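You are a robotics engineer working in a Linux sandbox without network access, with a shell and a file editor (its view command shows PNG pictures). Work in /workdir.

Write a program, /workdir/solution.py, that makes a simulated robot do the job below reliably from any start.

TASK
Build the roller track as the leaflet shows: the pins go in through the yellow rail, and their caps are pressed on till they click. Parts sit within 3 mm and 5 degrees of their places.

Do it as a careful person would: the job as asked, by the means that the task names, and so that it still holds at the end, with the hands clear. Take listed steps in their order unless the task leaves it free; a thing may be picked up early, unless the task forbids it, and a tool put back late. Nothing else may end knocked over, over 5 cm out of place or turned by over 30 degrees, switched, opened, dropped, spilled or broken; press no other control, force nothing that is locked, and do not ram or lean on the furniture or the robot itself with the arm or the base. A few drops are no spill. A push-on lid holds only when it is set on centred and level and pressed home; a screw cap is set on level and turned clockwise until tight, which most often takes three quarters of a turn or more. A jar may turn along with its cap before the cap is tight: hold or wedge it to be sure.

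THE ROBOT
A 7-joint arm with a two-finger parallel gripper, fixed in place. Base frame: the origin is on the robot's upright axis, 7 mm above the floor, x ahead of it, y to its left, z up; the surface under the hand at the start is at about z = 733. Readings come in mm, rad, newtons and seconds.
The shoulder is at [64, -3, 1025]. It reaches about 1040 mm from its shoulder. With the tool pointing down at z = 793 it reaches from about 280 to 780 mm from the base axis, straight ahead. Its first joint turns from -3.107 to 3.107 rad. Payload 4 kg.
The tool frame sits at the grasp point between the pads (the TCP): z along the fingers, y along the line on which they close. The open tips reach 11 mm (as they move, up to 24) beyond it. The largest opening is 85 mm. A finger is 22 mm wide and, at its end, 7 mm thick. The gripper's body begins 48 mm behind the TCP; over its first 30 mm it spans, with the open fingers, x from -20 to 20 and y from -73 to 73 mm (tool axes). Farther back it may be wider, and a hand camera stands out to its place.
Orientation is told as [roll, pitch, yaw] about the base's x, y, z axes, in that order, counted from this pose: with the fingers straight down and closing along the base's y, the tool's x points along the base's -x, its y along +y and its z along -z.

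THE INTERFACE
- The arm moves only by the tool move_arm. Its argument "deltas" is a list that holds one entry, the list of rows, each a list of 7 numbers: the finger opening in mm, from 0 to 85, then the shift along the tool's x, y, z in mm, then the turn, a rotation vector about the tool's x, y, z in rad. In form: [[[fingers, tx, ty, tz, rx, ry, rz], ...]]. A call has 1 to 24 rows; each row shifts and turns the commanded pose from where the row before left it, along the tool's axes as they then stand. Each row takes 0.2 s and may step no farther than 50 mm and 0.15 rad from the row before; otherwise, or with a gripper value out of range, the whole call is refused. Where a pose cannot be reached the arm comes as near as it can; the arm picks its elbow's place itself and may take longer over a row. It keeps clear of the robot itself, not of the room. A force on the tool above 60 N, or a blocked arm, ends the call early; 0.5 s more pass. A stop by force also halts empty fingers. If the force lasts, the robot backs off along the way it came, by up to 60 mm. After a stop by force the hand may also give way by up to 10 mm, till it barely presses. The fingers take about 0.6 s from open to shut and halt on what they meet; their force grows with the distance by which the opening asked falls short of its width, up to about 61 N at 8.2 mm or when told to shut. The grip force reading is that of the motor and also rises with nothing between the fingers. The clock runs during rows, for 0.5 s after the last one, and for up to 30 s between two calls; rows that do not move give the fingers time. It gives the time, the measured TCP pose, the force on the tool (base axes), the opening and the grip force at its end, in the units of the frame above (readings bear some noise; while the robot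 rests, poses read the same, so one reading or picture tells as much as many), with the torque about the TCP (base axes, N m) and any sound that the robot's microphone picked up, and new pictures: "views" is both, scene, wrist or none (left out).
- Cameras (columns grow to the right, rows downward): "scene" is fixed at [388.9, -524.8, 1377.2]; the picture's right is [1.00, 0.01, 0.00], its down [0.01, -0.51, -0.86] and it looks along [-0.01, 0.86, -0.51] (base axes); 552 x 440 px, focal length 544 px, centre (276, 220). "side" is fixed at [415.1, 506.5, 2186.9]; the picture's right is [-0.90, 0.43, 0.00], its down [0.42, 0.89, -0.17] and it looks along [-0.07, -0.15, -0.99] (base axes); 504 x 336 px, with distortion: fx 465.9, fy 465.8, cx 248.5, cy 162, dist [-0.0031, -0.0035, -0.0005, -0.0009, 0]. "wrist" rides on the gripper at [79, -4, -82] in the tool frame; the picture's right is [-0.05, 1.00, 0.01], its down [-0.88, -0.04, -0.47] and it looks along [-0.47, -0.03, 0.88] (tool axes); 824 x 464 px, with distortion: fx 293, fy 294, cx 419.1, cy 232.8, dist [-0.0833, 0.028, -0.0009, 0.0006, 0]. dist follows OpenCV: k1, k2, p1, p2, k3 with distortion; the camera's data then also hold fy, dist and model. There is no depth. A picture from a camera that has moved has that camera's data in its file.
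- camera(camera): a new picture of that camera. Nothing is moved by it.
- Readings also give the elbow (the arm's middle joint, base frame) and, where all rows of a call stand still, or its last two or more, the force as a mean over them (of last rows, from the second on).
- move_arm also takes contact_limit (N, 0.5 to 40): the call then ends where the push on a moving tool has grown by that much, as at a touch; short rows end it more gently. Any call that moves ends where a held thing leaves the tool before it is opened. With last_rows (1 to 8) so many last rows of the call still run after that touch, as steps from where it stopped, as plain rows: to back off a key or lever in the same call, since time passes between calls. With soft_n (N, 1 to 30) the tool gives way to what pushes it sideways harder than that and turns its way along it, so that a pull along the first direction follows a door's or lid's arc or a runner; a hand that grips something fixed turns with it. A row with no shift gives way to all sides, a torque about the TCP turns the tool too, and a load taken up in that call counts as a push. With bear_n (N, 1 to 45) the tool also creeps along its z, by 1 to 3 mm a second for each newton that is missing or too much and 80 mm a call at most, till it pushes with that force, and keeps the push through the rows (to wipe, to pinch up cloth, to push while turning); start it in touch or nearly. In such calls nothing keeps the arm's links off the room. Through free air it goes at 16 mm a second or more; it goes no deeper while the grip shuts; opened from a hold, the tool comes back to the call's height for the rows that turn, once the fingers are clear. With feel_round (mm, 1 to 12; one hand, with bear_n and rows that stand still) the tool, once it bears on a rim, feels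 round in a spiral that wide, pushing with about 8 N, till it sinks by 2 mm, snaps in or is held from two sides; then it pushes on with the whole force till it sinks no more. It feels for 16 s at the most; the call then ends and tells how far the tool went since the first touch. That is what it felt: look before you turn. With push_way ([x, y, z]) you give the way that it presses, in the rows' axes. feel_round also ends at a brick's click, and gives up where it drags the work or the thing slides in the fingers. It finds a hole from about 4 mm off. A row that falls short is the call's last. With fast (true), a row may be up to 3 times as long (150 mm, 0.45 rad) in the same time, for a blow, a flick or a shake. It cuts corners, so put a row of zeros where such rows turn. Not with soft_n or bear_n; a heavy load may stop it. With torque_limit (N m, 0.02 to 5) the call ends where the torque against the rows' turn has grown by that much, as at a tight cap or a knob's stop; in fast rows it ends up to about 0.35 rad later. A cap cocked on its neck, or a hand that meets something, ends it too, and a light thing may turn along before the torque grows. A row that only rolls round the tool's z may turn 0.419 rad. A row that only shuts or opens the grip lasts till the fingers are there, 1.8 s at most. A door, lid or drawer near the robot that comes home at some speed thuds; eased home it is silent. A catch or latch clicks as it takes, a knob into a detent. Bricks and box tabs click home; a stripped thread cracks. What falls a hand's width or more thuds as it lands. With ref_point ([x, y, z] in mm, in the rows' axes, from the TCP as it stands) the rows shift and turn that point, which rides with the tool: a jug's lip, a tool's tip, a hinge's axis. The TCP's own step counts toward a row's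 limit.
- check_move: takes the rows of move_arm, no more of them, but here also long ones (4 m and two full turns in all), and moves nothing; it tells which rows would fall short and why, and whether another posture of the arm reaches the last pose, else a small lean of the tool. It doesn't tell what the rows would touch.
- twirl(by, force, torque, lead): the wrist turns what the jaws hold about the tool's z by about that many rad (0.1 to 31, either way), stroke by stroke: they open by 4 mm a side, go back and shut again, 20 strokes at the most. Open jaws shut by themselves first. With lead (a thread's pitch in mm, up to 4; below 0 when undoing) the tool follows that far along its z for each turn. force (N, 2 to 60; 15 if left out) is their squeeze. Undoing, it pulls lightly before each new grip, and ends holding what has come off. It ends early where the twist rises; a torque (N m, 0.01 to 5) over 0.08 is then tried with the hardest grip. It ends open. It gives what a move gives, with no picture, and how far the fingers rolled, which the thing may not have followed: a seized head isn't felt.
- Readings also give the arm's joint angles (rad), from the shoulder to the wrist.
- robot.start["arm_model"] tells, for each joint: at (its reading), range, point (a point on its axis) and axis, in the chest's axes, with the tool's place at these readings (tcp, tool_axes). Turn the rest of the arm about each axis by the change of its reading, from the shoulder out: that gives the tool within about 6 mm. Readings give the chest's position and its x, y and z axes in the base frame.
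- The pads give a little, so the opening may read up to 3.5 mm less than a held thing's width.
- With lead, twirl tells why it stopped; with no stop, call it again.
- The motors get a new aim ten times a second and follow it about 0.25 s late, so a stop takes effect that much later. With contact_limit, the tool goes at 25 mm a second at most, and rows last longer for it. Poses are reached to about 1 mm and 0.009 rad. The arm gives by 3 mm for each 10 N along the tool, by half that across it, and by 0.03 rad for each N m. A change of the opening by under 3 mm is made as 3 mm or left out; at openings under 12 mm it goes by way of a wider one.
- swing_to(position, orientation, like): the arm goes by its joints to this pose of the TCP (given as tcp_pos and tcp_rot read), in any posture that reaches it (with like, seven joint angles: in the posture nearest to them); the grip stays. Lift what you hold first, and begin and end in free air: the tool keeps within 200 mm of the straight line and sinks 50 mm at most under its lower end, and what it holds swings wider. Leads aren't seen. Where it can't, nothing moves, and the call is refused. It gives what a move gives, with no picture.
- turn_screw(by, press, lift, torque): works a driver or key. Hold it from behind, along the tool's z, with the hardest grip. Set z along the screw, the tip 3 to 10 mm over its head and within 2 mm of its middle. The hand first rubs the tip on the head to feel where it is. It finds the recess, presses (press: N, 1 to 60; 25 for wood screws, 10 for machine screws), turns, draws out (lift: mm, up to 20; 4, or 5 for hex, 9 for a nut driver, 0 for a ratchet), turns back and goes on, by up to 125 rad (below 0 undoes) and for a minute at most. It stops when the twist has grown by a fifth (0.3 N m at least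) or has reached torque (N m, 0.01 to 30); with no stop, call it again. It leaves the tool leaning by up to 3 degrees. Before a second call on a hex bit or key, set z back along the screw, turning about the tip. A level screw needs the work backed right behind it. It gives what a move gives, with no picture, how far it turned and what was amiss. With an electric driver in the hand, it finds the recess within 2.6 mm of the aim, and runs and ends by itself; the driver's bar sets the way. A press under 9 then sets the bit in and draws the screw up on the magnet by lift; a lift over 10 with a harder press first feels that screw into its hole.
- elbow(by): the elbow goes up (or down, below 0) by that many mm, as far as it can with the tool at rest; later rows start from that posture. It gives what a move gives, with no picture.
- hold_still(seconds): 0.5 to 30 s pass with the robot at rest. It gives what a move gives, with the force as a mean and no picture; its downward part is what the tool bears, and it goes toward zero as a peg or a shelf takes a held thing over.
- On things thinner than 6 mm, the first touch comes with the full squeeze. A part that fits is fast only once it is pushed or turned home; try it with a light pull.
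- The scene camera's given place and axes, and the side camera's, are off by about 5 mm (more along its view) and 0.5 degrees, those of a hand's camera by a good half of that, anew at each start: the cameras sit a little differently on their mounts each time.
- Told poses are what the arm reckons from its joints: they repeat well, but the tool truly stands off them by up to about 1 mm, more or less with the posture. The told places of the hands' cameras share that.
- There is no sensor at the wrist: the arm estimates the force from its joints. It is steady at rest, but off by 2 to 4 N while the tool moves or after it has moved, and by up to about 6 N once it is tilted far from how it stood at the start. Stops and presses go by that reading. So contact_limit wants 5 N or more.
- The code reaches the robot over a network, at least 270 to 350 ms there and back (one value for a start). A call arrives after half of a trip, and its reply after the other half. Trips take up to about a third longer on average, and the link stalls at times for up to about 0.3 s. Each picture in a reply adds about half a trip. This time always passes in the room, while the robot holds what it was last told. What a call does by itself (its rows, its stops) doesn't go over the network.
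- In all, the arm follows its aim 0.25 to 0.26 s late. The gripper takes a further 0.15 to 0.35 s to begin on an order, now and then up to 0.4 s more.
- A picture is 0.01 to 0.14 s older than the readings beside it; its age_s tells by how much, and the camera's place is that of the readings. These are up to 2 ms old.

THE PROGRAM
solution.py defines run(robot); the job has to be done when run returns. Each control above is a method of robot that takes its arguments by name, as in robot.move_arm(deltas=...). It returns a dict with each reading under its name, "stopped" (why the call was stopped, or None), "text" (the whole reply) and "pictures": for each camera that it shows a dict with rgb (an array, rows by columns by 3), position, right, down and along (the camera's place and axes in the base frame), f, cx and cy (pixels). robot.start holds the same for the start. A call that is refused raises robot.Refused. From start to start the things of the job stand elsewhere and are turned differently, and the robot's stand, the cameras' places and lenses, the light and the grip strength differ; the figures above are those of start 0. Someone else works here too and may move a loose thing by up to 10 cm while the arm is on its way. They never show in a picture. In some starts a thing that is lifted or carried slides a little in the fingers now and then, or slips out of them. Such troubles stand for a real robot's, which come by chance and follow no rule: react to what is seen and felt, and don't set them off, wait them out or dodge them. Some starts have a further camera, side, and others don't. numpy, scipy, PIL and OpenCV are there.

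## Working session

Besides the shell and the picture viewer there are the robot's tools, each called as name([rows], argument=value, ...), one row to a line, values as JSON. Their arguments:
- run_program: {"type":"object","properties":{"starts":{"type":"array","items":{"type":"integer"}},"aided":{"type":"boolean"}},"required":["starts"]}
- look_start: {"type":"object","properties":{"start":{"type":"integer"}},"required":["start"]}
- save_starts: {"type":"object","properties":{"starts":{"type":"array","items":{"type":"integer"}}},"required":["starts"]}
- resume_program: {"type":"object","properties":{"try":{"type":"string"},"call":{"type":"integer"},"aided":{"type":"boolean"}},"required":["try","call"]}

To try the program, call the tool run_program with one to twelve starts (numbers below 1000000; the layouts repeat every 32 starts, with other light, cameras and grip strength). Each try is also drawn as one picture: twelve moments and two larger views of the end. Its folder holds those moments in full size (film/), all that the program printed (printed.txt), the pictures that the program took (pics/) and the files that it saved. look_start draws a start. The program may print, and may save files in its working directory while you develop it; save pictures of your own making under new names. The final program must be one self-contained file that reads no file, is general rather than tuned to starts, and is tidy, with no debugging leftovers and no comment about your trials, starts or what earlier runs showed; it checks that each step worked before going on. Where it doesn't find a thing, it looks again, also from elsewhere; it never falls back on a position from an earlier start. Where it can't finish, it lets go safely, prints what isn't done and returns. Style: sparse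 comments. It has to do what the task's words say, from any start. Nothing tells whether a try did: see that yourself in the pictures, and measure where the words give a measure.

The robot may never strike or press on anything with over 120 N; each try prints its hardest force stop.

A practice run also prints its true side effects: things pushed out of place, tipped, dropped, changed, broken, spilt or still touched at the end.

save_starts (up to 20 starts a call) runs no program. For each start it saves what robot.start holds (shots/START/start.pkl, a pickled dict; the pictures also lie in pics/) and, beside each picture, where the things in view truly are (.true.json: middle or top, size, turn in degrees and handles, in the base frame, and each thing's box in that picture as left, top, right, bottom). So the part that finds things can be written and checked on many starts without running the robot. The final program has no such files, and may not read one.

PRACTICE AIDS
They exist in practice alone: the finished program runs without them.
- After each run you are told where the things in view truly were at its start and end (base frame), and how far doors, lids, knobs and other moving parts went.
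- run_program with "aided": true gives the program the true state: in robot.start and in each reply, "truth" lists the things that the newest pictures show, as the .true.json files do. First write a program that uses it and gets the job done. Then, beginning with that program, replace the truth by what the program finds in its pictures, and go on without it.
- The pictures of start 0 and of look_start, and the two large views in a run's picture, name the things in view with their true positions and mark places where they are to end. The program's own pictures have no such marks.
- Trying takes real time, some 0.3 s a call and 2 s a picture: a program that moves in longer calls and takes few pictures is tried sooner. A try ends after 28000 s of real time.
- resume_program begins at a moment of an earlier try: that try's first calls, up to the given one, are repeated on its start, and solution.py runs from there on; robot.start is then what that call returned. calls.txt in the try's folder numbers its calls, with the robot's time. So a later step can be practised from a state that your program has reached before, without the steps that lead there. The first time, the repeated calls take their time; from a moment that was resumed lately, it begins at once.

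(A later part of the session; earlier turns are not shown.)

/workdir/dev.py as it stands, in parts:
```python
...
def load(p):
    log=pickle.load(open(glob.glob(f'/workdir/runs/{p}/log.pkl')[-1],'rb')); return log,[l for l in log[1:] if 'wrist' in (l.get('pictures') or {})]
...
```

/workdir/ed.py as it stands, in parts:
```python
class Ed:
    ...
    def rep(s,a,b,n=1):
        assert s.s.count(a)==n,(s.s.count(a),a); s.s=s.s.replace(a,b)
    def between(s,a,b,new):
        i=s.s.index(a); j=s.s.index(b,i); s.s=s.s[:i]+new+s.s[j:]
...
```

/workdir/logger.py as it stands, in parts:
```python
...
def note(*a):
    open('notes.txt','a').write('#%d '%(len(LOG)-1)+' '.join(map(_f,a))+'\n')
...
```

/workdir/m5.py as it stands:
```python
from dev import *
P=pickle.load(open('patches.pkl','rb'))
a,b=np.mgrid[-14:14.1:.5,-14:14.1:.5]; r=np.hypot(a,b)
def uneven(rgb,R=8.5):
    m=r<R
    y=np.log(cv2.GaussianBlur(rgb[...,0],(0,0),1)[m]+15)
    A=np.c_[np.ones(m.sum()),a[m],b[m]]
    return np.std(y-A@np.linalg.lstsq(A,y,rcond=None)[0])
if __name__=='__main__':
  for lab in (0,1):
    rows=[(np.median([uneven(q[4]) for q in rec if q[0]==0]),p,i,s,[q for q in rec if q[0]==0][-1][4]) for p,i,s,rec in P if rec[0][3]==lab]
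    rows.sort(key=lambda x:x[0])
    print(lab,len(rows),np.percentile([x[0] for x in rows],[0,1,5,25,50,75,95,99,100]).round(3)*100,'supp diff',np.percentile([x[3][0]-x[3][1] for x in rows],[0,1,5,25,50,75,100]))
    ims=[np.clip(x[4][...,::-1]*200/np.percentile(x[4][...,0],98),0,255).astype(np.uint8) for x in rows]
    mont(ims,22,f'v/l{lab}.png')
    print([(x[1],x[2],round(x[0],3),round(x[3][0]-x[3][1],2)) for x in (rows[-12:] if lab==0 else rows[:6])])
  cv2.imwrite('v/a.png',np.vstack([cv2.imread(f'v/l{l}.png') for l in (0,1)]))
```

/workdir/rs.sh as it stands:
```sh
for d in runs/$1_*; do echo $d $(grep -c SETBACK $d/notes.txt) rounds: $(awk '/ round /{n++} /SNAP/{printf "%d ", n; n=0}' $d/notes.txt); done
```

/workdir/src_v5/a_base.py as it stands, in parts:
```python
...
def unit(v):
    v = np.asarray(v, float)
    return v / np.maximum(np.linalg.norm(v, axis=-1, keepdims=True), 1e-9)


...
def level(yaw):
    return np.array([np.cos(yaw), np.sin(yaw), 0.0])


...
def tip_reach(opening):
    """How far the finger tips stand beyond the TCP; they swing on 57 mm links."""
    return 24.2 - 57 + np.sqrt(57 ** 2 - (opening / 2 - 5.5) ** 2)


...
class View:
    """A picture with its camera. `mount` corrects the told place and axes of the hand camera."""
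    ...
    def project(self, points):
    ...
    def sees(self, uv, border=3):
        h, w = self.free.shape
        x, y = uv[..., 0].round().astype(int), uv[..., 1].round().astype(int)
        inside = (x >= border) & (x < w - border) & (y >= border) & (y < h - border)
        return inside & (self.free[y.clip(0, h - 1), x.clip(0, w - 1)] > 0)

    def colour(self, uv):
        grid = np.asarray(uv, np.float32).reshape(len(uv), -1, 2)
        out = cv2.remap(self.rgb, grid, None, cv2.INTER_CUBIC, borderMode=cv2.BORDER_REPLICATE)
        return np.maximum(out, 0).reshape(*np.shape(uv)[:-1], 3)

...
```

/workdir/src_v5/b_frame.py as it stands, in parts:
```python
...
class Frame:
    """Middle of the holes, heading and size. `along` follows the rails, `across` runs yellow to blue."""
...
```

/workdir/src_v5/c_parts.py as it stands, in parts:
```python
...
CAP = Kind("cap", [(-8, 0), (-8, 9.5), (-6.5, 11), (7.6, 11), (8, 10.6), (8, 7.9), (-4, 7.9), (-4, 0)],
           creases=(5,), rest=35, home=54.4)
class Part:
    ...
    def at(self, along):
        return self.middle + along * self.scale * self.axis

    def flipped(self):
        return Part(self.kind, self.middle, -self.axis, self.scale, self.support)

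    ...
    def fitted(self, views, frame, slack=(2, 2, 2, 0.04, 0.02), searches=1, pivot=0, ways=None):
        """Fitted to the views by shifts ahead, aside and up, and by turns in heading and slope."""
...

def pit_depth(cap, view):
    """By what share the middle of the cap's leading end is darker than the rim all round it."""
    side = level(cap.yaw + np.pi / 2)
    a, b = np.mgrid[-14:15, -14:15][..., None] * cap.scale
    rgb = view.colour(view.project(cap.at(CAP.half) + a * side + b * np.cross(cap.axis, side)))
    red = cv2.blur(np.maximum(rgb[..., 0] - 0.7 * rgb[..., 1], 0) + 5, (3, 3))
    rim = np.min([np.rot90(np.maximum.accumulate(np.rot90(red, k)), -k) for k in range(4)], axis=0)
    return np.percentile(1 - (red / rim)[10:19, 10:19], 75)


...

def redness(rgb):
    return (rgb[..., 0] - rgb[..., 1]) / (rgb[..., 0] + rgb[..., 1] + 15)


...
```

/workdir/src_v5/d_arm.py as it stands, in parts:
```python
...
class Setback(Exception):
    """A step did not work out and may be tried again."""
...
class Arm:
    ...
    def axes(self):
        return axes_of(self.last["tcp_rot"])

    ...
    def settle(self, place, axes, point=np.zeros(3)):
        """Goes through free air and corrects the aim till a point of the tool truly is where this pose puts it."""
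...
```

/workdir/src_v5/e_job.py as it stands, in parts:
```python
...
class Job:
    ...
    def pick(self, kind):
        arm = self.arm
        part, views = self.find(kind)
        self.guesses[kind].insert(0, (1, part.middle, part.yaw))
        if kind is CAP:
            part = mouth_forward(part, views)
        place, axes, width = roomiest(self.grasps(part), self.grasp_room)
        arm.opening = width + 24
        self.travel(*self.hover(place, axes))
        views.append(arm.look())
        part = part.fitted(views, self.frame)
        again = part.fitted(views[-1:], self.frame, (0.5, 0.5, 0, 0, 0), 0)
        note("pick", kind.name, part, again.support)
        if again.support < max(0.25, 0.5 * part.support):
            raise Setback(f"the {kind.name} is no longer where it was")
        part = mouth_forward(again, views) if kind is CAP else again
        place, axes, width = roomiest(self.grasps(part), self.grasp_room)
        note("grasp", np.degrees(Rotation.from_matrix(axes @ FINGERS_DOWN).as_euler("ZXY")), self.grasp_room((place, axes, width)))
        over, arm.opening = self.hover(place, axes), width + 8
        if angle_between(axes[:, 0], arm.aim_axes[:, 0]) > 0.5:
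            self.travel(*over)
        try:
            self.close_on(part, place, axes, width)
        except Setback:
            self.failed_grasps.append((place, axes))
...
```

View /workdir/v/a.png

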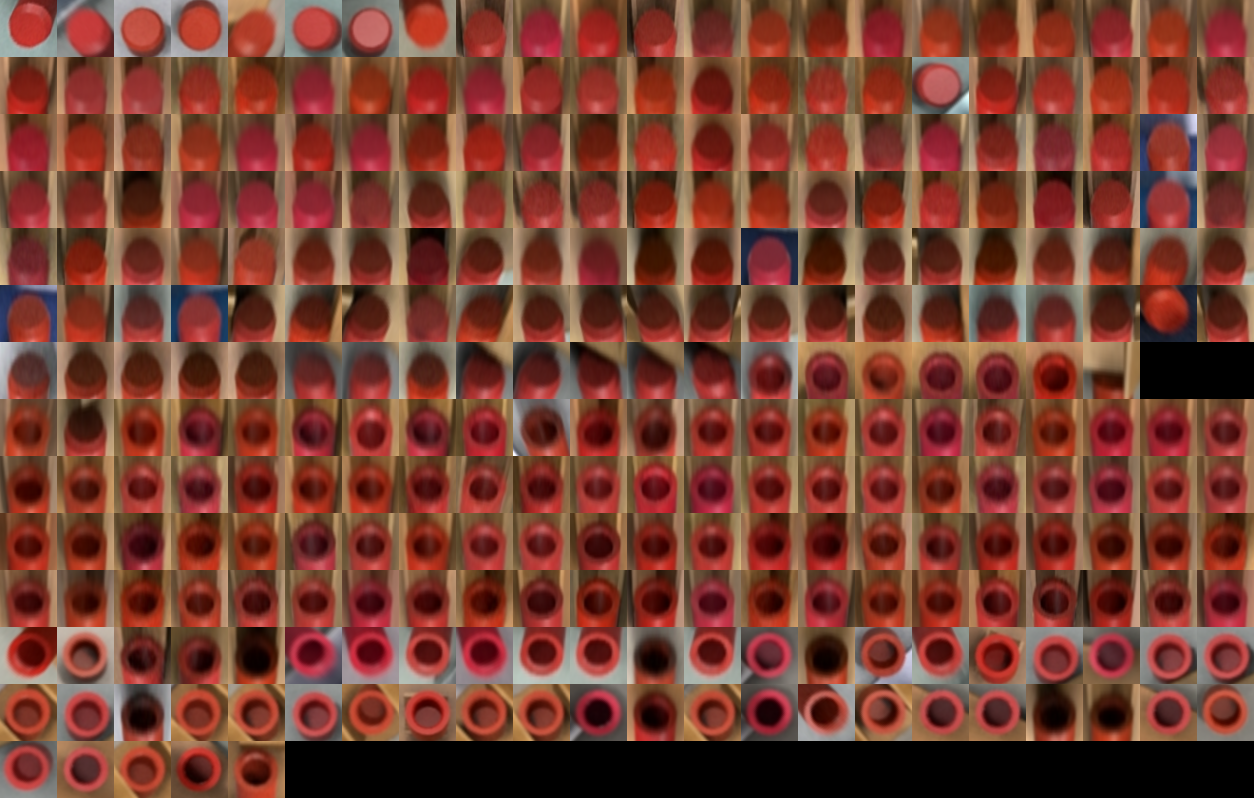

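```bash
cd /workdir && cat > m6.py <<'E'
from m5 import *
FLIP={('032_start136',487),('025_start11',470),('034_start132',571),('025_start11',332),('025_start11',401),('025_start44',378),('032_start134',885)}
P=[x for x in P if x[:2]!=('032_start145',519)]
def pit(rgb,ch):
    rgb=rgb[::2,::2]
    red = cv2.blur(np.maximum(rgb[..., 0] - ch * rgb[..., 1], 0) + 5, (3, 3))
    rim = np.min([np.rot90(np.maximum.accumulate(np.rot90(red, k)), -k) for k in range(4)], axis=0)
    return np.percentile(1 - (red / rim)[10:19, 10:19], 75)
def un(rgb,Ra,Rb,ch=0,off=15):
    m=np.hypot(a/Ra,b/Rb)<1
    y=np.log(np.maximum(rgb[...,0]-ch*rgb[...,1],0)[m]+off)
    A=np.c_[np.ones(m.sum()),a[m],b[m]]
    return np.std(y-A@np.linalg.lstsq(A,y,rcond=None)[0])
def row(rgb,Ra=3,Rb=9,ch=0):
    y=np.log(np.maximum(rgb[...,0]-ch*rgb[...,1],0)+15)[np.abs(a[:,0])<=Ra].mean(0); x=b[0]; m=np.abs(x)<=Rb
    return np.std(y[m]-np.polyval(np.polyfit(x[m],y[m],1),x[m]))
def step(rgb,Ra=3,ch=0):
    y=np.log(np.maximum(rgb[...,0]-ch*rgb[...,1],0)+15)[np.abs(a[:,0])<=Ra].mean(0); x=b[0]
    return np.mean([y[(s*x>=8)&(s*x<=9)].mean()-y[(s*x>=4.5)&(s*x<=6.5)].mean() for s in(1,-1)])
lab=np.array([rec[0][3]^((p,i) in FLIP) for p,i,s,rec in P])
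d=np.array([(s[0]-s[1])*(-1 if rec[0][3] else 1) for p,i,s,rec in P])
M={'pit.7':lambda x:pit(x,.7),'pit0':lambda x:pit(x,0)}
for Ra,Rb in((8.5,8.5),(7.5,7.5),(6.5,6.5),(6,8.5),(7,8.5),(4,8.5),(6,9)): M['un%s,%s'%(Ra,Rb)]=lambda x,Ra=Ra,Rb=Rb:un(x,Ra,Rb)
M['row']=row; M['row8.5']=lambda x:row(x,3,8.5); M['step']=step
for n,f in M.items():
  for nm,sel in(('openfit',lambda q:q[3]),('closedfit',lambda q:not q[3])):
    v=np.array([np.median([f(q[4]) for q in rec if (q[3]^(q[0]==1)) == (nm=='openfit')] or [np.nan]) for p,i,s,rec in P])
    w=v-0.15*d
    print('%-10s %-9s closed'%(n,nm),(100*np.sort(v[~lab])[[len(v)//4,-5,-2,-1]]).round(1),'open',(100*np.sort(v[lab])[[0,1,4,70]]).round(1),' with d',(100*np.sort(w[~lab])[-2:]).round(1),(100*np.sort(w[lab])[:2]).round(1))
E
python3 m6.py
```

```text
pit.7      openfit   closed [ 0.   0.   0.1 23.4] open [ 1.2  1.6  9.3 35.9]  with d [ 0.3 21.3] [0.9 1.3]
pit.7      closedfit closed [ 0.   0.   0.7 32.7] open [ 0.   0.1  1.5 32.5]  with d [ 0.3 30.6] [-1.   0.2]
pit0       openfit   closed [ 0.  12.2 16.  53.6] open [15.5 15.9 20.8 44.7]  with d [12.9 51.5] [14.4 16.1]
pit0       closedfit closed [ 0.  19.2 21.  61. ] open [ 8.5 12.1 16.3 41.1]  with d [17.8 58.9] [ 7.4 11.9]
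un8.5,8.5  openfit   closed [3.  7.2 8.  9.3] open [ 8.8  9.7 10.2 17.7]  with d [6.8 7.2] [8.  8.6]
un8.5,8.5  closedfit closed [2.7 6.4 7.8 8.2] open [ 8.7  8.7  9.6 14.5]  with d [6.1 7.1] [7.9 8. ]
un7.5,7.5  openfit   closed [2.  5.3 6.3 6.5] open [ 7.5  7.5  8.6 13.8]  with d [5.2 5.7] [6.4 6.8]
un7.5,7.5  closedfit closed [1.7 5.3 6.1 6.2] open [ 7.2  7.5  7.7 11.7]  with d [4.8 6.5] [6.4 6.6]
un6.5,6.5  openfit   closed [1.4 3.8 4.2 5. ] open [ 6.4  6.6  7.  10.7]  with d [3.9 4.4] [5.3 5.3]
un6.5,6.5  closedfit closed [1.3 4.1 5.  5.3] open [5.6 5.6 6.6 9.8]  with d [4.2 5.3] [4.5 4.8]
un6,8.5    openfit   closed [1.8 4.2 5.  6.1] open [ 7.2  7.4  8.2 14. ]  with d [4.  4.7] [6.  6.8]
un6,8.5    closedfit closed [1.7 4.2 5.5 5.6] open [ 6.2  6.8  7.3 12.1]  with d [4.5 5.3] [5.1 6.1]
un7,8.5    openfit   closed [2.1 5.2 6.1 6.8] open [ 7.7  7.9  8.9 14.7]  with d [4.9 5.5] [6.6 7.1]
un7,8.5    closedfit closed [1.9 5.6 5.9 6. ] open [ 7.4  7.5  8.1 12.8]  with d [4.9 6.2] [6.5 6.7]
un4,8.5    openfit   closed [1.3 2.8 3.  5.3] open [ 5.5  6.   7.  13. ]  with d [3.2 3.4] [4.8 5. ]
un4,8.5    closedfit closed [1.4 2.5 4.  5.2] open [ 4.6  4.9  5.6 11.4]  with d [3.1 3.7] [3.5 3.8]
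un6,9      openfit   closed [2.  4.6 5.3 7.7] open [ 7.6  7.7  8.6 15.3]  with d [5.  5.6] [6.5 7. ]
un6,9      closedfit closed [2.  4.5 5.7 7.4] open [ 6.8  7.   7.6 13. ]  with d [5.3 5.4] [5.6 6.4]
row        openfit   closed [ 2.5  7.   8.  12.2] open [ 5.   5.9  6.2 18.9]  with d [ 4.9 10.1] [4.3 4.7]
row        closedfit closed [ 2.8  7.4  9.  13.1] open [ 3.7  3.7  5.3 13.7]  with d [ 5.3 11. ] [2.6 3.1]
row8.5     openfit   closed [1.7 4.6 5.8 9. ] open [ 4.6  5.   5.5 16.9]  with d [2.7 6.9] [3.9 3.9]
row8.5     closedfit closed [1.9 4.6 5.4 9.5] open [ 3.4  3.7  4.5 12.5]  with d [2.7 7.4] [2.6 2.7]
step       openfit   closed [-0.9 14.7 20.1 25.1] open [ 7.8 10.4 10.8 37.2]  with d [16.9 23. ] [6.7 9.3]
step       closedfit closed [-0.8 16.1 20.1 27.8] open [ 2.   2.   4.6 24.8]  with d [16.6 25.7] [1.4 1.7]
```

```bash
cd /workdir && cat > /tmp/e.py <<'E'
import sys; sys.path.insert(0,'/workdir')
from ed import Ed
with Ed('c_parts.py') as e:
    e.between('def pit_depth(cap, view):','def redness(rgb):','''def hollowness(cap, view):
    """A closed end is evenly shaded; a mouth is not, and is darker than the rim all round it."""
    side, (a, b) = level(cap.yaw + np.pi / 2), np.mgrid[-14:15, -14:15]
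    rgb = view.colour(view.project(cap.at(CAP.half) + cap.scale * np.dstack([a, b]) @ [side, np.cross(cap.axis, side)]))
    core = np.hypot(a, b) < 6.5
    light, plane = np.log(rgb[core, 0] + 15), np.c_[a[core], b[core], np.ones(core.sum())]
    uneven = np.std(light - plane @ np.linalg.pinv(plane) @ light)
    red = cv2.blur(np.maximum(rgb[..., 0] - 0.7 * rgb[..., 1], 0) + 5, (3, 3))
    rim = np.min([np.rot90(np.maximum.accumulate(np.rot90(red, k)), -k) for k in range(4)], axis=0)
    return uneven + min(np.percentile(1 - (red / rim)[core], 85), 0.02)


def mouth_forward(cap, views, frame):
    """The cap with its axis toward its mouth."""
    facing = np.array([unit(view.eye - cap.middle) @ cap.axis * view.sees(view.project(cap.middle), 20) for view in views])
    if facing.max() < -facing.min():
        cap, facing = cap.flipped(), -facing
    as_mouth = cap.fitted(views, frame)
    votes = [hollowness(as_mouth, view) for view, share in zip(views, facing) if share >= 0.65 * facing.max()]
    return as_mouth if np.median(votes) > 0.068 else cap.flipped().fitted(views, frame)


''')
with Ed('e_job.py') as e:
    e.rep("            part = mouth_forward(part, views)\n","            part = mouth_forward(part, views, self.frame)\n")
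    e.rep('''        part = part.fitted(views, self.frame)
        again = part.fitted(views[-1:], self.frame, (0.5, 0.5, 0, 0, 0), 0)
        note("pick", kind.name, part, again.support)
        if again.support < max(0.25, 0.5 * part.support):
            raise Setback(f"the {kind.name} is no longer where it was")
        part = mouth_forward(again, views) if kind is CAP else again
''','''        in_all = mouth_forward(part, views, self.frame) if kind is CAP else part.fitted(views, self.frame)
        part = in_all.fitted(views[-1:], self.frame, (0.5, 0.5, 0, 0, 0), 0)
        note("pick", kind.name, in_all, part.support)
        if part.support < max(0.25, 0.5 * in_all.support):
            raise Setback(f"the {kind.name} is no longer where it was")
''')
E
python3 /tmp/e.py; cat ed.py | head -20; grep -n "def redness" -B3 -A1 src/c_parts.py
cat > m7.py <<'E'
from dev import *
FLIP={('032_start136',487),('025_start11',470),('034_start132',571),('025_start11',332),('025_start11',401),('025_start44',378),('032_start134',885)}
D=pickle.load(open('mouth.pkl','rb'))
H=[];old=hollowness
def hollowness(*a): H.append(old(*a)); return H[-1]
res=[]
for p,i,R,m,x,mid,ax,t in D:
    fr=Frame(x); V=[View(r,mount=m) for r in R]; cap=Part(CAP,mid,ax,fr.scale)
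    true=-ax if (p,i) in FLIP else ax
    for n in (3,4):
        H.clear(); c=mouth_forward(cap if n==4 else cap.flipped(),V[:n],fr)
        res.append((round(float(np.median(H)),3),bool(c.axis@true>0),n,p,i,round(mid[2]-fr.table)))
res.sort()
print([r for r in res if not r[1] or .045<r[0]<.088]); print(len(res))
E
python3 m7.py
```

```text
class Ed:
    def __init__(s,f): s.f='/workdir/src/'+f if '/' not in f else f; s.s=open(s.f).read()
    def rep(s,a,b,n=1):
        assert s.s.count(a)==n,(s.s.count(a),a); s.s=s.s.replace(a,b)
    def between(s,a,b,new):
        i=s.s.index(a); j=s.s.index(b,i); s.s=s.s[:i]+new+s.s[j:]
    def __enter__(s): return s
    def __exit__(s,t,*a):
        if t is None: open(s.f,'w').write(s.s)
121-    return as_mouth if np.median(votes) > 0.068 else cap.flipped().fitted(views, frame)
122-
123-
124:def redness(rgb):
125-    return (rgb[..., 0] - rgb[..., 1]) / (rgb[..., 0] + rgb[..., 1] + 15)
[(nan, False, 3, '032_start145', 519, 12), (nan, False, 4, '032_start145', 519, 12)]
578
numpy/_core/fromnumeric.py:3860: RuntimeWarning: Mean of empty slice.
  return _methods._mean(a, axis=axis, dtype=dtype,
numpy/_core/_methods.py:144: RuntimeWarning: invalid value encountered in scalar divide
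  ret = ret.dtype.type(ret / rcount)
```

```bash
cd /workdir && sed -i 's/^res=\[\]/import dev; dev.hollowness=hollowness\nres=[]/' m7.py && python3 m7.py
```

```text
[(0.046, True, 3, '032_start151', 917, 11), (0.047, True, 4, '032_start136', 658, 9), (0.053, True, 3, '032_start134', 885, 23), (0.055, True, 4, '032_start134', 885, 23), (0.056, False, 3, '032_start145', 519, 12), (0.059, True, 4, '032_start136', 687, 10), (0.074, True, 3, '025_start11', 401, 21), (0.081, True, 3, '025_start44', 378, 20), (0.081, True, 3, '034_start132', 571, 21), (0.083, True, 3, '025_start11', 332, 20), (0.085, True, 3, '027_start157', 364, 32), (0.085, True, 3, '028_start139', 270, 32), (0.085, True, 4, '034_start132', 571, 21), (0.087, True, 3, '032_start136', 487, 9), (0.087, True, 4, '028_start139', 270, 32), (0.14, False, 4, '032_start145', 519, 12)]
578
```

```bash
cd /workdir && sed -n '/^#19[0-9] /,/^#235 /p' runs/034_start153/notes.txt | cut -c1-260 | head -24; cat pv.py | head -20
```

```text
#190 pin in 99.40 () [0.22 -2.6 -0.40]
#197 pushed 0.06 [1.3 -8.4 1.9]
#206 seen pin [241.3 507.5 759.9] (<241,506,759.8 y133 s-2 @0.76 err[-0.28 -0.48 -0.16]>)
#208 pick pin <241,506,759.8 y133 s-2 @0.74 err[-0.27 -0.45 -0.15]> 0.71
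#208 grasp [133.1 -0.00 -17.7] 0
#211 grip 21.60 21.75 50.90 [-0.73 -0.63 -3.5] [2.0 -0.12 6.2]
#213 SETBACK the fingers met something beside the pin
#220    id 1 <244,509,742.5 y314 s3 @0.36> True
#220 seen pin [240.5 506.1 759.8] (<127,436,748.6 y107 s-2 @0.90 err[0.38 -0.65 0.63]>)
#226 seen pin [126.5 435.5 748.6] (<126,435,748.6 y107 s-2 @0.69 err[0.23 -0.48 0.57]>)
#228 pick pin <126,435,748.4 y107 s-2 @0.70 err[0.25 -0.41 0.35]> 0.73
#228 grasp [106.9 0.00 2.2] 0
#234 grip 13.70 13.84 50.30 [0.36 -0.29 0.61] [2.0 0.78 1.3]
#241 put back <334,585,768.3 y135 s0 @0.00 err[0.12 -0.27 0.26]> [0.00 0.00]
#250 seen pin [334.4 585.4 767.5] (<334,585,767.2 y134 s-0 @0.75 err[0.14 -0.16 0.16]> <370,622,767.0 y134 s0 @0.72 err[0.46 -0.82 0.02]>)
#252 pick pin <334,585,767.3 y134 s0 @0.77 err[0.15 -0.17 0.26]> 0.81
#252 grasp [134.4 0.00 -20.1] 0
#258 grip 21.60 21.75 50.50 [0.45 -0.24 -0.04] [1.8 -0.80 2.5]
#263 hold pin [-0.09 -0.00 0.35] 0.40 <553,194,799.2 y137 s-3 @0.83 err[0.37 -0.34 0.22]> 21.60
#266 pin in 13.99 (0 0) [0.14 -2.6 -0.60]
#267 pin in 98.87 () [-1.2 -3.2 1.2]
#274 pushed 0.10 [0.20 -10.1 1.2]
#283 seen pin [373.2 618.4 767.4] (<370,622,767.4 y135 s-0 @0.75 err[0.55 -1.0 0.37]>)
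#285 pick pin <370,622,767.2 y135 s0 @0.79 err[0.62 -0.98 0.23]> 0.93
from dev import *
# pv.py out cols scale run:idx,idx run:idx
ims=[]
for a in sys.argv[4:]:
    p,ii=a.split(':'); log,_=load(p)
    for i in map(int,ii.split(',')):
        j=i
        while 'wrist' not in (log[j].get('pictures') or {}): j-=1
        im=np.ascontiguousarray(np.asarray(log[j]['pictures']['wrist']['rgb'])[...,::-1]).astype(np.uint8)
        cv2.putText(im,f'{p} #{j}',(5,22),0,.7,(0,255,0),2); ims.append(im)
mont(ims,int(sys.argv[2]),sys.argv[1],float(sys.argv[3]))
```

```bash
cd /workdir && cat > /tmp/e.py <<'E'
import sys; sys.path.insert(0,'/workdir')
from ed import Ed
with Ed('e_job.py') as e:
    e.between('        may_lack = {ROLLER','        arm.settle(place - (kind.radius + 14)','''        least_bite = {ROLLER: 2 if len(self.failed_grasps) > 2 else 6, PIN: 1.8, CAP: np.inf}[kind]
        through = unit(axes[:, 2] - (axes[:, 2] @ part.axis) * part.axis)

        def check_depth():
            bite = (arm.tcp + tip_reach(width) * axes[:, 2] - part.middle) @ through
            if (place - arm.tcp) @ axes[:, 2] > 2.3 and bite < least_bite:
                raise Setback(f"the fingers met something beside the {kind.name}")

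''')
E
python3 /tmp/e.py && python3 build.py logger.py && grep -c dropper solution.py
```

```text
0
```

run_program(starts=[160,161,164,165,166,176,177,183,185,191])

```text
start 160: the program ran to its end; ended at 791 s after 397 calls; force stops 0; side effects: none; picture: runs/035_start160/film.png
truly, at the start (base frame, mm): roller middle [90.0, 543.0, 767.0], turned 27.0 degrees; axle pin middle [600.0, 119.0, 760.0], turned -74.0 degrees; roller middle [142.0, 570.0, 767.0], turned 29.0 degrees; axle pin middle [635.0, 152.0, 760.0], turned -80.0 degrees; roller middle [193.0, 597.0, 767.0], turned -152.0 degrees; axle pin middle [671.0, 185.0, 760.0], turned -58.0 degrees; roller middle [244.0, 624.0, 767.0], turned 27.0 degrees; axle pin middle [706.0, 218.0, 760.0], turned -67.0 degrees; axle cap middle [202.0, 342.0, 766.0], turned -172.0 degrees; axle cap middle [216.0, 388.0, 766.0], turned -64.0 degrees; axle cap middle [229.0, 434.0, 766.0], turned -109.0 degrees; axle cap middle [242.0, 480.0, 766.0], turned -108.0 degrees; cap board middle [222.0, 411.0, 747.0], turned -16.0 degrees; leaflet middle [547.0, 533.0, 856.0], turned -44.0 degrees; roller board middle [167.0, 584.0, 746.0], turned -62.0 degrees
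truly, at the end (base frame, mm): roller middle [428.0, 370.0, 775.0], turned 46.0 degrees; axle pin middle [430.0, 368.0, 776.0], turned 46.0 degrees; roller middle [391.0, 333.0, 775.0], turned 46.0 degrees; axle pin middle [394.0, 331.0, 776.0], turned 46.0 degrees; roller middle [355.0, 295.0, 775.0], turned 46.0 degrees; axle pin middle [357.0, 293.0, 776.0], turned 46.0 degrees; roller middle [319.0, 257.0, 775.0], turned 46.0 degrees; axle pin middle [321.0, 255.0, 776.0], turned 46.0 degrees; axle cap middle [392.0, 405.0, 776.0], turned 46.0 degrees; axle cap middle [355.0, 368.0, 776.0], turned 46.0 degrees; axle cap middle [319.0, 330.0, 776.0], turned -134.0 degrees; axle cap middle [283.0, 292.0, 776.0], turned 47.0 degrees; cap board middle [222.0, 411.0, 747.0], turned -16.0 degrees; leaflet middle [547.0, 533.0, 856.0], turned -44.0 degrees; roller board middle [168.0, 584.0, 746.0], turned -62.0 degrees; pin board middle [648.0, 174.0, 745.0], turned -47.0 degrees
The track is built: four rollers, four pins, and four caps that clicked.
calls 398 pics 95 time 790.8 cpu 29

start 161: the program ran to its end; ended at 795 s after 401 calls; force stops 0; side effects: none; picture: runs/035_start161/film.png
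truly, at the start (base frame, mm): roller middle [684.0, -14.0, 782.0], turned 58.0 degrees; axle pin middle [290.0, 399.0, 775.0], turned -65.0 degrees; roller middle [716.0, 36.0, 782.0], turned 147.0 degrees; axle pin middle [331.0, 428.0, 775.0], turned -46.0 degrees; roller middle [749.0, 86.0, 782.0], turned 147.0 degrees; axle pin middle [373.0, 457.0, 775.0], turned -65.0 degrees; roller middle [782.0, 136.0, 782.0], turned -124.0 degrees; axle pin middle [414.0, 485.0, 775.0], turned -46.0 degrees; axle cap middle [418.0, 283.0, 781.0], turned -84.0 degrees; axle cap middle [448.0, 317.0, 781.0], turned -134.0 degrees; axle cap middle [479.0, 351.0, 781.0], turned -138.0 degrees; axle cap middle [509.0, 385.0, 781.0], turned 158.0 degrees; cap board middle [464.0, 334.0, 761.0], turned -42.0 degrees; roller board middle [733.0, 61.0, 761.0], turned -33.0 degrees
truly, at the end (base frame, mm): roller middle [670.0, 274.0, 791.0], turned 41.0 degrees; axle pin middle [672.0, 271.0, 791.0], turned 41.0 degrees; roller middle [629.0, 239.0, 791.0], turned 41.0 degrees; axle pin middle [631.0, 236.0, 791.0], turned 41.0 degrees; roller middle [588.0, 203.0, 791.0], turned 41.0 degrees; axle pin middle [590.0, 200.0, 791.0], turned 41.0 degrees; roller middle [548.0, 167.0, 791.0], turned 41.0 degrees; axle pin middle [550.0, 165.0, 791.0], turned 41.0 degrees; axle cap middle [636.0, 313.0, 791.0], turned 42.0 degrees; axle cap middle [595.0, 278.0, 791.0], turned 41.0 degrees; axle cap middle [554.0, 242.0, 791.0], turned -139.0 degrees; axle cap middle [514.0, 206.0, 791.0], turned 43.0 degrees; cap board middle [462.0, 333.0, 761.0], turned -42.0 degrees; roller board middle [732.0, 59.0, 761.0], turned -33.0 degrees; leaflet middle [815.0, 434.0, 874.0],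 turned -40.0 degrees; pin board middle [347.0, 448.0, 759.0], turned -55.0 degrees
The track is built: four rollers, four pins, and four caps that clicked.
calls 402 pics 95 time 794.6 cpu 34

start 164: the program ran to its end; ended at 755 s after 393 calls; force stops 0; side effects: none; picture: runs/035_start164/film.png
truly, at the start (base frame, mm): roller middle [210.0, 417.0, 781.0], turned 50.0 degrees; axle pin middle [628.0, 161.0, 774.0], turned -62.0 degrees; roller middle [251.0, 460.0, 781.0], turned 50.0 degrees; axle pin middle [671.0, 184.0, 774.0], turned -62.0 degrees; roller middle [292.0, 502.0, 781.0], turned 50.0 degrees; axle pin middle [715.0, 207.0, 774.0], turned -62.0 degrees; roller middle [332.0, 545.0, 781.0], turned 50.0 degrees; axle pin middle [759.0, 230.0, 774.0], turned -62.0 degrees; axle cap middle [350.0, 336.0, 781.0], turned -113.0 degrees; axle cap middle [369.0, 377.0, 781.0], turned -113.0 degrees; axle cap middle [387.0, 419.0, 781.0], turned -113.0 degrees; axle cap middle [406.0, 460.0, 781.0], turned -113.0 degrees; roller board middle [271.0, 481.0, 761.0], turned -44.0 degrees; cap board middle [378.0, 398.0, 761.0], turned -24.0 degrees
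truly, at the end (base frame, mm): roller middle [551.0, 352.0, 790.0], turned 47.0 degrees; axle pin middle [553.0, 350.0, 790.0], turned 47.0 degrees; roller middle [514.0, 313.0, 790.0], turned 47.0 degrees; axle pin middle [516.0, 311.0, 790.0], turned 47.0 degrees; roller middle [478.0, 274.0, 790.0], turned 47.0 degrees; axle pin middle [480.0, 272.0, 790.0], turned 47.0 degrees; roller middle [441.0, 235.0, 790.0], turned 47.0 degrees; axle pin middle [443.0, 233.0, 790.0], turned 47.0 degrees; axle cap middle [513.0, 387.0, 790.0], turned -134.0 degrees; axle cap middle [476.0, 348.0, 790.0], turned 47.0 degrees; axle cap middle [440.0, 309.0, 790.0], turned 47.0 degrees; axle cap middle [404.0, 270.0, 790.0], turned 47.0 degrees; cap board middle [378.0, 398.0, 761.0], turned -24.0 degrees; pin board middle [689.0, 202.0, 759.0], turned -62.0 degrees; roller board middle [271.0, 481.0, 761.0], turned -44.0 degrees; leaflet middle [704.0, 564.0, 873.0], turned -42.0 degrees
The track is built: four rollers, four pins, and four caps that clicked.
calls 394 pics 95 time 755.2 cpu 31

start 165: the program ran to its end; ended at 820 s after 389 calls; force stops 0; side effects: none; picture: runs/035_start165/film.png
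truly, at the start (base frame, mm): roller middle [716.0, -77.0, 768.0], turned 71.0 degrees; axle pin middle [255.0, 429.0, 761.0], turned -38.0 degrees; roller middle [736.0, -19.0, 768.0], turned -109.0 degrees; axle pin middle [297.0, 462.0, 761.0], turned -126.0 degrees; roller middle [756.0, 39.0, 768.0], turned 71.0 degrees; axle pin middle [318.0, 510.0, 761.0], turned -38.0 degrees; roller middle [776.0, 97.0, 768.0], turned -109.0 degrees; axle pin middle [350.0, 551.0, 761.0], turned -38.0 degrees; axle cap middle [342.0, 334.0, 768.0], turned 60.0 degrees; axle cap middle [368.0, 377.0, 768.0], turned 60.0 degrees; axle cap middle [394.0, 419.0, 768.0], turned 61.0 degrees; axle cap middle [420.0, 462.0, 768.0], turned 61.0 degrees
truly, at the end (base frame, mm): roller middle [601.0, 291.0, 777.0], turned 43.0 degrees; axle pin middle [603.0, 288.0, 777.0], turned 43.0 degrees; roller middle [561.0, 253.0, 777.0], turned 43.0 degrees; axle pin middle [563.0, 251.0, 777.0], turned 43.0 degrees; roller middle [520.0, 215.0, 777.0], turned 43.0 degrees; axle pin middle [523.0, 213.0, 777.0], turned 43.0 degrees; roller middle [481.0, 177.0, 777.0], turned 43.0 degrees; axle pin middle [483.0, 174.0, 777.0], turned 43.0 degrees; axle cap middle [565.0, 329.0, 777.0], turned -137.0 degrees; axle cap middle [524.0, 292.0, 777.0], turned -146.0 degrees; axle cap middle [484.0, 254.0, 777.0], turned -141.0 degrees; axle cap middle [444.0, 215.0, 777.0], turned -137.0 degrees; cap board middle [381.0, 398.0, 747.0], turned -31.0 degrees; leaflet middle [720.0, 437.0, 856.0], turned -49.0 degrees; roller board middle [747.0, 10.0, 746.0], turned -19.0 degrees; pin board middle [296.0, 494.0, 744.0], turned -38.0 degrees
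The track is built: four rollers, four pins, and four caps that clicked.
calls 390 pics 95 time 819.7 cpu 40

start 166: the program ran to its end; ended at 814 s after 404 calls; force stops 0; side effects: none; picture: runs/035_start166/film.png
truly, at the start (base frame, mm): roller middle [188.0, 351.0, 770.0], turned 94.0 degrees; axle pin middle [615.0, -162.0, 763.0], turned -75.0 degrees; roller middle [242.0, 376.0, 770.0], turned 26.0 degrees; axle pin middle [660.0, -141.0, 763.0], turned -56.0 degrees; roller middle [296.0, 401.0, 770.0], turned -161.0 degrees; axle pin middle [705.0, -121.0, 763.0], turned -75.0 degrees; roller middle [349.0, 427.0, 770.0], turned -155.0 degrees; axle pin middle [751.0, -100.0, 763.0], turned -56.0 degrees; axle cap middle [346.0, 228.0, 767.0], turned -129.0 degrees; axle cap middle [376.0, 267.0, 767.0], turned -127.0 degrees; axle cap middle [406.0, 306.0, 767.0], turned -129.0 degrees; axle cap middle [436.0, 344.0, 767.0], turned -129.0 degrees; roller board middle [269.0, 389.0, 749.0], turned -65.0 degrees; cap board middle [391.0, 286.0, 749.0], turned -38.0 degrees
truly, at the end (base frame, mm): roller middle [598.0, 206.0, 778.0], turned 39.0 degrees; axle pin middle [600.0, 203.0, 779.0], turned 39.0 degrees; roller middle [556.0, 171.0, 779.0], turned 39.0 degrees; axle pin middle [558.0, 169.0, 779.0], turned 39.0 degrees; roller middle [473.0, 104.0, 778.0], turned 39.0 degrees; axle pin middle [516.0, 136.0, 779.0], turned 39.0 degrees; roller middle [514.0, 138.0, 778.0], turned 39.0 degrees; axle pin middle [475.0, 102.0, 779.0], turned 39.0 degrees; axle cap middle [565.0, 246.0, 779.0], turned 39.0 degrees; axle cap middle [524.0, 212.0, 779.0], turned -141.0 degrees; axle cap middle [482.0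, 178.0, 779.0], turned 39.0 degrees; axle cap middle [440.0, 144.0, 779.0], turned 39.0 degrees; cap board middle [390.0, 286.0, 749.0], turned -38.0 degrees; leaflet middle [736.0, 358.0, 877.0], turned -47.0 degrees; roller board middle [269.0, 389.0, 749.0], turned -65.0 degrees; pin board middle [679.0, -124.0, 747.0], turned -66.0 degrees
The track is built: four rollers, four pins, and four caps that clicked.
calls 405 pics 98 time 813.8 cpu 33

start 176: the program ran to its end; ended at 839 s after 403 calls; force stops 0; side effects: none; picture: runs/035_start176/film.png
truly, at the start (base frame, mm): roller middle [795.0, 272.0, 765.0], turned -107.0 degrees; axle pin middle [318.0, 634.0, 758.0], turned 86.0 degrees; roller middle [776.0, 216.0, 765.0], turned -105.0 degrees; axle pin middle [283.0, 598.0, 758.0], turned 86.0 degrees; roller middle [756.0, 160.0, 765.0], turned -105.0 degrees; axle pin middle [248.0, 563.0, 758.0], turned 175.0 degrees; roller middle [737.0, 104.0, 765.0], turned -97.0 degrees; axle pin middle [214.0, 528.0, 758.0], turned 175.0 degrees; axle cap middle [264.0, 351.0, 766.0], turned 44.0 degrees; axle cap middle [296.0, 384.0, 766.0], turned 44.0 degrees; axle cap middle [327.0, 417.0, 766.0], turned 44.0 degrees; axle cap middle [359.0, 449.0, 766.0], turned -63.0 degrees
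truly, at the end (base frame, mm): roller middle [416.0, 289.0, 773.0], turned 44.0 degrees; axle pin middle [418.0, 286.0, 774.0], turned 44.0 degrees; roller middle [456.0, 324.0, 773.0], turned 44.0 degrees; axle pin middle [457.0, 323.0, 774.0], turned 44.0 degrees; roller middle [493.0, 362.0, 773.0], turned 43.0 degrees; axle pin middle [496.0, 360.0, 774.0], turned 43.0 degrees; roller middle [533.0, 398.0, 773.0], turned 44.0 degrees; axle pin middle [535.0, 396.0, 774.0], turned 44.0 degrees; axle cap middle [497.0, 436.0, 774.0], turned 44.0 degrees; axle cap middle [458.0, 399.0, 774.0], turned 43.0 degrees; axle cap middle [420.0, 362.0, 774.0], turned 44.0 degrees; axle cap middle [381.0, 326.0, 774.0], turned 44.0 degrees; cap board middle [312.0, 401.0, 745.0], turned -44.0 degrees; pin board middle [271.0, 576.0, 742.0], turned 135.0 degrees; leaflet middle [672.0, 633.0, 861.0], turned -49.0 degrees; roller board middle [766.0, 189.0, 744.0], turned 161.0 degrees
The track is built: four rollers, four pins, and four caps that clicked.
calls 404 pics 95 time 838.2 cpu 51

start 177: the program ran to its end; ended at 773 s after 389 calls; force stops 0; side effects: none; picture: runs/035_start177/film.png
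truly, at the start (base frame, mm): roller middle [629.0, 81.0, 782.0], turned -123.0 degrees; axle pin middle [232.0, 358.0, 775.0], turned -28.0 degrees; roller middle [662.0, 131.0, 782.0], turned 57.0 degrees; axle pin middle [266.0, 395.0, 775.0], turned -42.0 degrees; roller middle [695.0, 181.0, 782.0], turned 57.0 degrees; axle pin middle [300.0, 433.0, 775.0], turned -42.0 degrees; roller middle [728.0, 232.0, 782.0], turned 57.0 degrees; axle pin middle [334.0, 470.0, 775.0], turned -57.0 degrees; axle cap middle [370.0, 333.0, 781.0], turned 29.0 degrees; axle cap middle [411.0, 356.0, 781.0], turned 29.0 degrees; axle cap middle [453.0, 379.0, 781.0], turned 29.0 degrees; axle cap middle [494.0, 402.0, 781.0], turned 30.0 degrees
truly, at the end (base frame, mm): roller middle [571.0, 293.0, 790.0], turned 43.0 degrees; axle pin middle [573.0, 291.0, 791.0], turned 43.0 degrees; roller middle [531.0, 256.0, 790.0], turned 43.0 degrees; axle pin middle [533.0, 254.0, 791.0], turned 43.0 degrees; roller middle [492.0, 218.0, 790.0], turned 43.0 degrees; axle pin middle [494.0, 216.0, 791.0], turned 43.0 degrees; roller middle [452.0, 181.0, 790.0], turned 43.0 degrees; axle pin middle [454.0, 179.0, 791.0], turned 43.0 degrees; axle cap middle [535.0, 331.0, 791.0], turned 44.0 degrees; axle cap middle [495.0, 294.0, 791.0], turned -137.0 degrees; axle cap middle [456.0, 256.0, 791.0], turned 44.0 degrees; axle cap middle [416.0, 219.0, 791.0], turned -137.0 degrees; cap board middle [430.0, 367.0, 761.0], turned -61.0 degrees; roller board middle [678.0, 155.0, 760.0], turned -33.0 degrees; pin board middle [276.0, 419.0, 759.0], turned -43.0 degrees; leaflet middle [713.0, 502.0, 880.0], turned -40.0 degrees
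The track is built: four rollers, four pins, and four caps that clicked.
calls 390 pics 95 time 772.7 cpu 44

start 183: the program ran to its end; ended at 914 s after 434 calls; force stops 0; side effects: none; picture: runs/035_start183/film.png
truly, at the start (base frame, mm): roller middle [683.0, 328.0, 775.0], turned 52.0 degrees; axle pin middle [322.0, 742.0, 768.0], turned 119.0 degrees; roller middle [642.0, 282.0, 775.0], turned 48.0 degrees; axle pin middle [277.0, 717.0, 768.0], turned 119.0 degrees; roller middle [602.0, 237.0, 775.0], turned 48.0 degrees; axle pin middle [232.0, 692.0, 768.0], turned 119.0 degrees; roller middle [561.0, 191.0, 775.0], turned 51.0 degrees; axle pin middle [188.0, 667.0, 768.0], turned 119.0 degrees; axle cap middle [348.0, 529.0, 774.0], turned -59.0 degrees; axle cap middle [367.0, 572.0, 774.0], turned -114.0 degrees; axle cap middle [387.0, 615.0, 774.0], turned -114.0 degrees; axle cap middle [406.0, 658.0, 774.0], turned 1.0 degrees; cap board middle [377.0, 594.0, 754.0], turned -24.0 degrees; pin board middle [259.0, 698.0, 752.0], turned 119.0 degrees
truly, at the end (base frame, mm): roller middle [434.0, 371.0, 784.0], turned 48.0 degrees; axle pin middle [437.0, 369.0, 784.0], turned 48.0 degrees; roller middle [472.0, 412.0, 784.0], turned 48.0 degrees; axle pin middle [474.0, 410.0, 784.0], turned 48.0 degrees; roller middle [509.0, 453.0, 784.0], turned 48.0 degrees; axle pin middle [511.0, 451.0, 784.0], turned 48.0 degrees; roller middle [546.0, 493.0, 784.0], turned 48.0 degrees; axle pin middle [549.0, 491.0, 784.0], turned 48.0 degrees; axle cap middle [507.0, 529.0, 784.0], turned 48.0 degrees; axle cap middle [470.0, 488.0, 784.0], turned 48.0 degrees; axle cap middle [433.0, 447.0, 784.0], turned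 48.0 degrees; axle cap middle [396.0, 407.0, 784.0], turned -132.0 degrees; cap board middle [378.0, 592.0, 754.0], turned -24.0 degrees; roller board middle [622.0, 260.0, 754.0], turned 138.0 degrees; leaflet middle [763.0, 531.0, 879.0], turned -51.0 degrees; pin board middle [258.0, 697.0, 752.0], turned 119.0 degrees
Setback: the part slipped out of the fingers
The track is built: four rollers, four pins, and four caps that clicked.
calls 435 pics 110 time 914.0 cpu 31

start 185: the program ran to its end; ended at 806 s after 401 calls; force stops 0; side effects: none; picture: runs/035_start185/film.png
truly, at the start (base frame, mm): roller middle [601.0, 130.0, 774.0], turned 135.0 degrees; axle pin middle [241.0, 507.0, 760.0], turned 133.0 degrees; roller middle [645.0, 172.0, 774.0], turned -139.0 degrees; axle pin middle [298.0, 548.0, 767.0], turned -30.0 degrees; roller middle [689.0, 215.0, 774.0], turned 44.0 degrees; axle pin middle [334.0, 585.0, 767.0], turned -63.0 degrees; roller middle [733.0, 257.0, 774.0], turned 135.0 degrees; axle pin middle [370.0, 621.0, 767.0], turned -52.0 degrees; axle cap middle [373.0, 417.0, 773.0], turned 135.0 degrees; axle cap middle [409.0, 454.0, 773.0], turned 149.0 degrees; axle cap middle [446.0, 490.0, 773.0], turned 135.0 degrees; axle cap middle [482.0, 527.0, 773.0], turned 135.0 degrees; cap board middle [428.0, 472.0, 753.0], turned -45.0 degrees; pin board middle [310.0, 572.0, 751.0], turned -45.0 degrees
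truly, at the end (base frame, mm): roller middle [552.0, 377.0, 783.0], turned 47.0 degrees; axle pin middle [478.0, 295.0, 784.0], turned 47.0 degrees; roller middle [514.0, 337.0, 783.0], turned 47.0 degrees; axle pin middle [554.0, 375.0, 784.0], turned 47.0 degrees; roller middle [476.0, 297.0, 783.0], turned 47.0 degrees; axle pin middle [516.0, 335.0, 784.0], turned 47.0 degrees; roller middle [438.0, 257.0, 783.0], turned 47.0 degrees; axle pin middle [440.0, 255.0, 784.0], turned 47.0 degrees; axle cap middle [514.0, 414.0, 784.0], turned 47.0 degrees; axle cap middle [475.0, 374.0, 784.0], turned 47.0 degrees; axle cap middle [438.0, 334.0, 784.0], turned 47.0 degrees; axle cap middle [399.0, 294.0, 784.0], turned 47.0 degrees; cap board middle [428.0, 472.0, 753.0], turned -45.0 degrees; roller board middle [666.0, 192.0, 753.0], turned -46.0 degrees; pin board middle [309.0, 571.0, 751.0], turned -45.0 degrees; leaflet middle [780.0, 463.0, 863.0], turned -43.0 degrees
The track is built: four rollers, four pins, and four caps that clicked.
calls 402 pics 98 time 805.4 cpu 31

start 191: the program ran to its end; ended at 849 s after 430 calls; force stops 0; side effects: none; picture: runs/035_start191/film.png
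truly, at the start (base frame, mm): roller middle [674.0, 28.0, 767.0], turned -111.0 degrees; axle pin middle [301.0, 462.0, 760.0], turned -32.0 degrees; roller middle [695.0, 83.0, 767.0], turned 156.0 degrees; axle pin middle [318.0, 509.0, 760.0], turned -32.0 degrees; roller middle [717.0, 138.0, 767.0], turned 156.0 degrees; axle pin middle [335.0, 556.0, 760.0], turned -8.0 degrees; roller middle [738.0, 194.0, 767.0], turned 72.0 degrees; axle pin middle [352.0, 603.0, 760.0], turned -8.0 degrees; axle cap middle [338.0, 308.0, 767.0], turned 36.0 degrees; axle cap middle [376.0, 340.0, 767.0], turned 36.0 degrees; axle cap middle [414.0, 371.0, 767.0], turned 155.0 degrees; axle cap middle [452.0, 403.0, 767.0], turned 36.0 degrees; pin board middle [320.0, 535.0, 744.0], turned -20.0 degrees; cap board middle [395.0, 355.0, 747.0], turned -50.0 degrees
truly, at the end (base frame, mm): roller middle [606.0, 382.0, 775.0], turned 48.0 degrees; axle pin middle [609.0, 380.0, 776.0], turned 48.0 degrees; roller middle [570.0, 342.0, 775.0], turned 48.0 degrees; axle pin middle [573.0, 340.0, 776.0], turned 48.0 degrees; roller middle [535.0, 302.0, 775.0], turned 48.0 degrees; axle pin middle [537.0, 300.0, 776.0], turned 48.0 degrees; roller middle [499.0, 262.0, 775.0], turned 48.0 degrees; axle pin middle [501.0, 260.0, 776.0], turned 48.0 degrees; axle cap middle [568.0, 416.0, 776.0], turned -132.0 degrees; axle cap middle [532.0, 376.0, 776.0], turned -132.0 degrees; axle cap middle [496.0, 337.0, 776.0], turned 48.0 degrees; axle cap middle [461.0, 297.0, 776.0], turned -132.0 degrees; cap board middle [395.0, 355.0, 747.0], turned -50.0 degrees; leaflet middle [729.0, 533.0, 856.0], turned -60.0 degrees; roller board middle [706.0, 111.0, 746.0], turned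 -21.0 degrees; pin board middle [320.0, 535.0, 744.0], turned -20.0 degrees
Setback: the cap did not click
The track is built: four rollers, four pins, and four caps that clicked.
calls 431 pics 97 time 848.8 cpu 28
```

```bash
cd /workdir && rm -rf src_v5 && cp -r src src_v5 && ls runs/035_start183 && bash rs.sh 035; grep -n -B6 -A14 SETBACK runs/035_start183/notes.txt | cut -c1-220; echo; grep -n -B19 -A12 SETBACK runs/035_start191/notes.txt | cut -c1-200
```

```text
calls.txt
film
film.png
log.pkl
notes.txt
pics
printed.txt
solution.py
runs/035_start160 0 rounds: 3 3 3 3
runs/035_start161 0 rounds: 2 2 2 3
runs/035_start164 0 rounds: 2 3 3 2
runs/035_start165 0 rounds: 2 3 3 3
runs/035_start166 0 rounds: 3 2 3 2
runs/035_start176 0 rounds: 3 3 3 3
runs/035_start177 0 rounds: 2 2 3 2
runs/035_start183 1 rounds: 3 3 3 3
runs/035_start185 0 rounds: 3 3 3 3
runs/035_start191 1 rounds: 2 3 3 3
110-#357 home cap 1 [-0.01 -0.38 0.00] 0.90
111-#364 seen cap [401.8 658.9 773.9] (<406,657,774.1 y157 s0 @0.82>)
112-#366 pick cap <406,657,774.4 y157 s0 @0.87> 0.93
113-#366 grasp [156.7 -6.0 -0.18] 0
114-#370 grip 21.10 21.64 85.80 [0.73 0.29 -0.29] [-2.0 -1.2 -0.03]
115-#373   !! press_cap>travel stopped in row 21: the held thing left the tool; the command 
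116:#373 SETBACK the part slipped out of the fingers
117-#389 home cap 3 [0.57 0.02 0.00] 0.81
118-#389 home roller 3 [-0.07 0.70 0.00] 0.79
119-#389 home cap 2 [0.16 0.23 0.00] 0.96
120-#389 home roller 2 [-0.13 0.97 0.00] 0.73
121-#389 home cap 1 [0.03 -0.38 0.00] 0.80
122-#389 home roller 1 [0.00 0.70 0.00] 0.75
123-#389 home pin 0 [-0.05 -0.03 0.00] 0.80
124-#389 home roller 0 [0.20 1.1 0.00] 0.74
125-#389 guesses cap ((1 [383.4 424.2]) (0.49 [380.6 460.7]) (0.47 [351.8 486.3]) (0.42 [364.4 477.1]))
126-#395    id 1 <392,410,744.7 y46 s-4 @0.51> False
127-#395 seen cap [383.4 424.2 774.5] (<364,471,751.1 y350 s-0 @0.92>)
128-#401 seen cap [363.5 470.5 751.1] (<363,470,750.2 y349 s-0 @0.90>)
129-#403 pick cap <364,470,749.9 y349 s-0 @0.91> 0.94
130-#403 grasp [-10.6 0.00 0.14] 0

88-#304 home cap 3 [0.18 -0.52 0.00] 0.99
89-#311 seen cap [378.5 342.0 766.3] (<375,340,765.7 y129 s0 @0.88> <413,371,765.3 y129 s-0 @0.85> <451,403,766.2 y130 s0 @0.90>)
90-#313 pick cap <375,340,765.7 y130 s-0 @0.89> 0.89
91-#313 grasp [129.7 0.00 0.03] 0
92-#316 grip 20.90 20.99 26.90 [-0.31 -0.08 -0.45] [-0.49 0.49 -0.66]
93-#322 hold cap [0.31 -0.27 0.12] 0.01 <518,388,800.2 y318 s0 @0.83> 20.90
94-#329 rests [-0.08 0.15 -1.7] [0.45 0.98 1.4]
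95-#330 level [0.21 -0.55 -0.99] [-1.6 1.6 3.4]
96-#332 round 11.00 now [0.62 -2.7 0.49] gap 1.60 [-19.5 1.6 5.5] 20.90 
97-#333 round 11.82 now [0.83 -4.5 0.55] gap -0.37 [-20.3 1.2 3.6] 20.90 
98-#334 round 12.64 now [0.71 -5.2 0.53] gap -1.07 [-24.4 3.3 6.5] 21.10 SNAP
99-#338 home cap 2 [0.07 -0.15 0.00] 0.94
100-#345 seen cap [417.0 369.9 766.3] (<414,370,766.5 y129 s-0 @0.68> <451,402,766.3 y130 s0 @0.81>)
101-#347 pick cap <414,371,767.0 y309 s1 @0.83> 0.86
102-#347 grasp [-50.8 0.00 -0.71] 0
103-#351 grip 20.90 20.99 26.90 [-0.19 -0.22 -0.38] [-1.1 0.58 -1.3]
104-#355 hold cap [0.14 -0.22 0.11] -0.01 <482,349,800.3 y318 s-0 @0.80> 20.90
105-#362 rests [-0.04 0.52 -3.9] [-0.65 0.21 -0.08]
106-#363 level [-0.21 0.45 -3.8] [0.03 -0.20 -1.1]
107:#366 SETBACK the cap did not click
108-#371 pushed -0.12 [0.24 -5.9 -2.8]
109-#376 hold cap [0.06 -0.04 2.9] 1.00 <483,349,803.1 y318 s1 @0.83> 20.50
110-#382 rests [-0.22 -0.62 -0.92] [-2.3 0.09 2.9]
111-#383 level [0.07 -0.00 -0.94] [-2.2 1.1 4.3]
112-#385 round 11.00 now [1.1 -2.4 0.81] gap 2.56 [-17.6 1.1 6.3] 20.50 
113-#386 round 11.82 now [0.71 -4.1 1.2] gap 0.77 [-20.7 2.4 5.8] 20.50 
114-#387 round 12.64 now [0.66 -5.0 1.2] gap -0.16 [-23.4 2.9 3.4] 20.50 SNAP
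115-#391 home cap 1 [-0.00 0.33 0.00] 0.92
116-#398 seen cap [449.0 405.9 766.3] (<451,402,766.0 y130 s1 @0.79>)
117-#400 pick cap <451,402,766.0 y130 s1 @0.80> 0.77
118-#400 grasp [-50.1 0.00 0.99] 0
119-#404 grip 20.90 20.99 27.10 [0.78 -0.43 -0.04] [-0.69 -0.50 -0.78]
```

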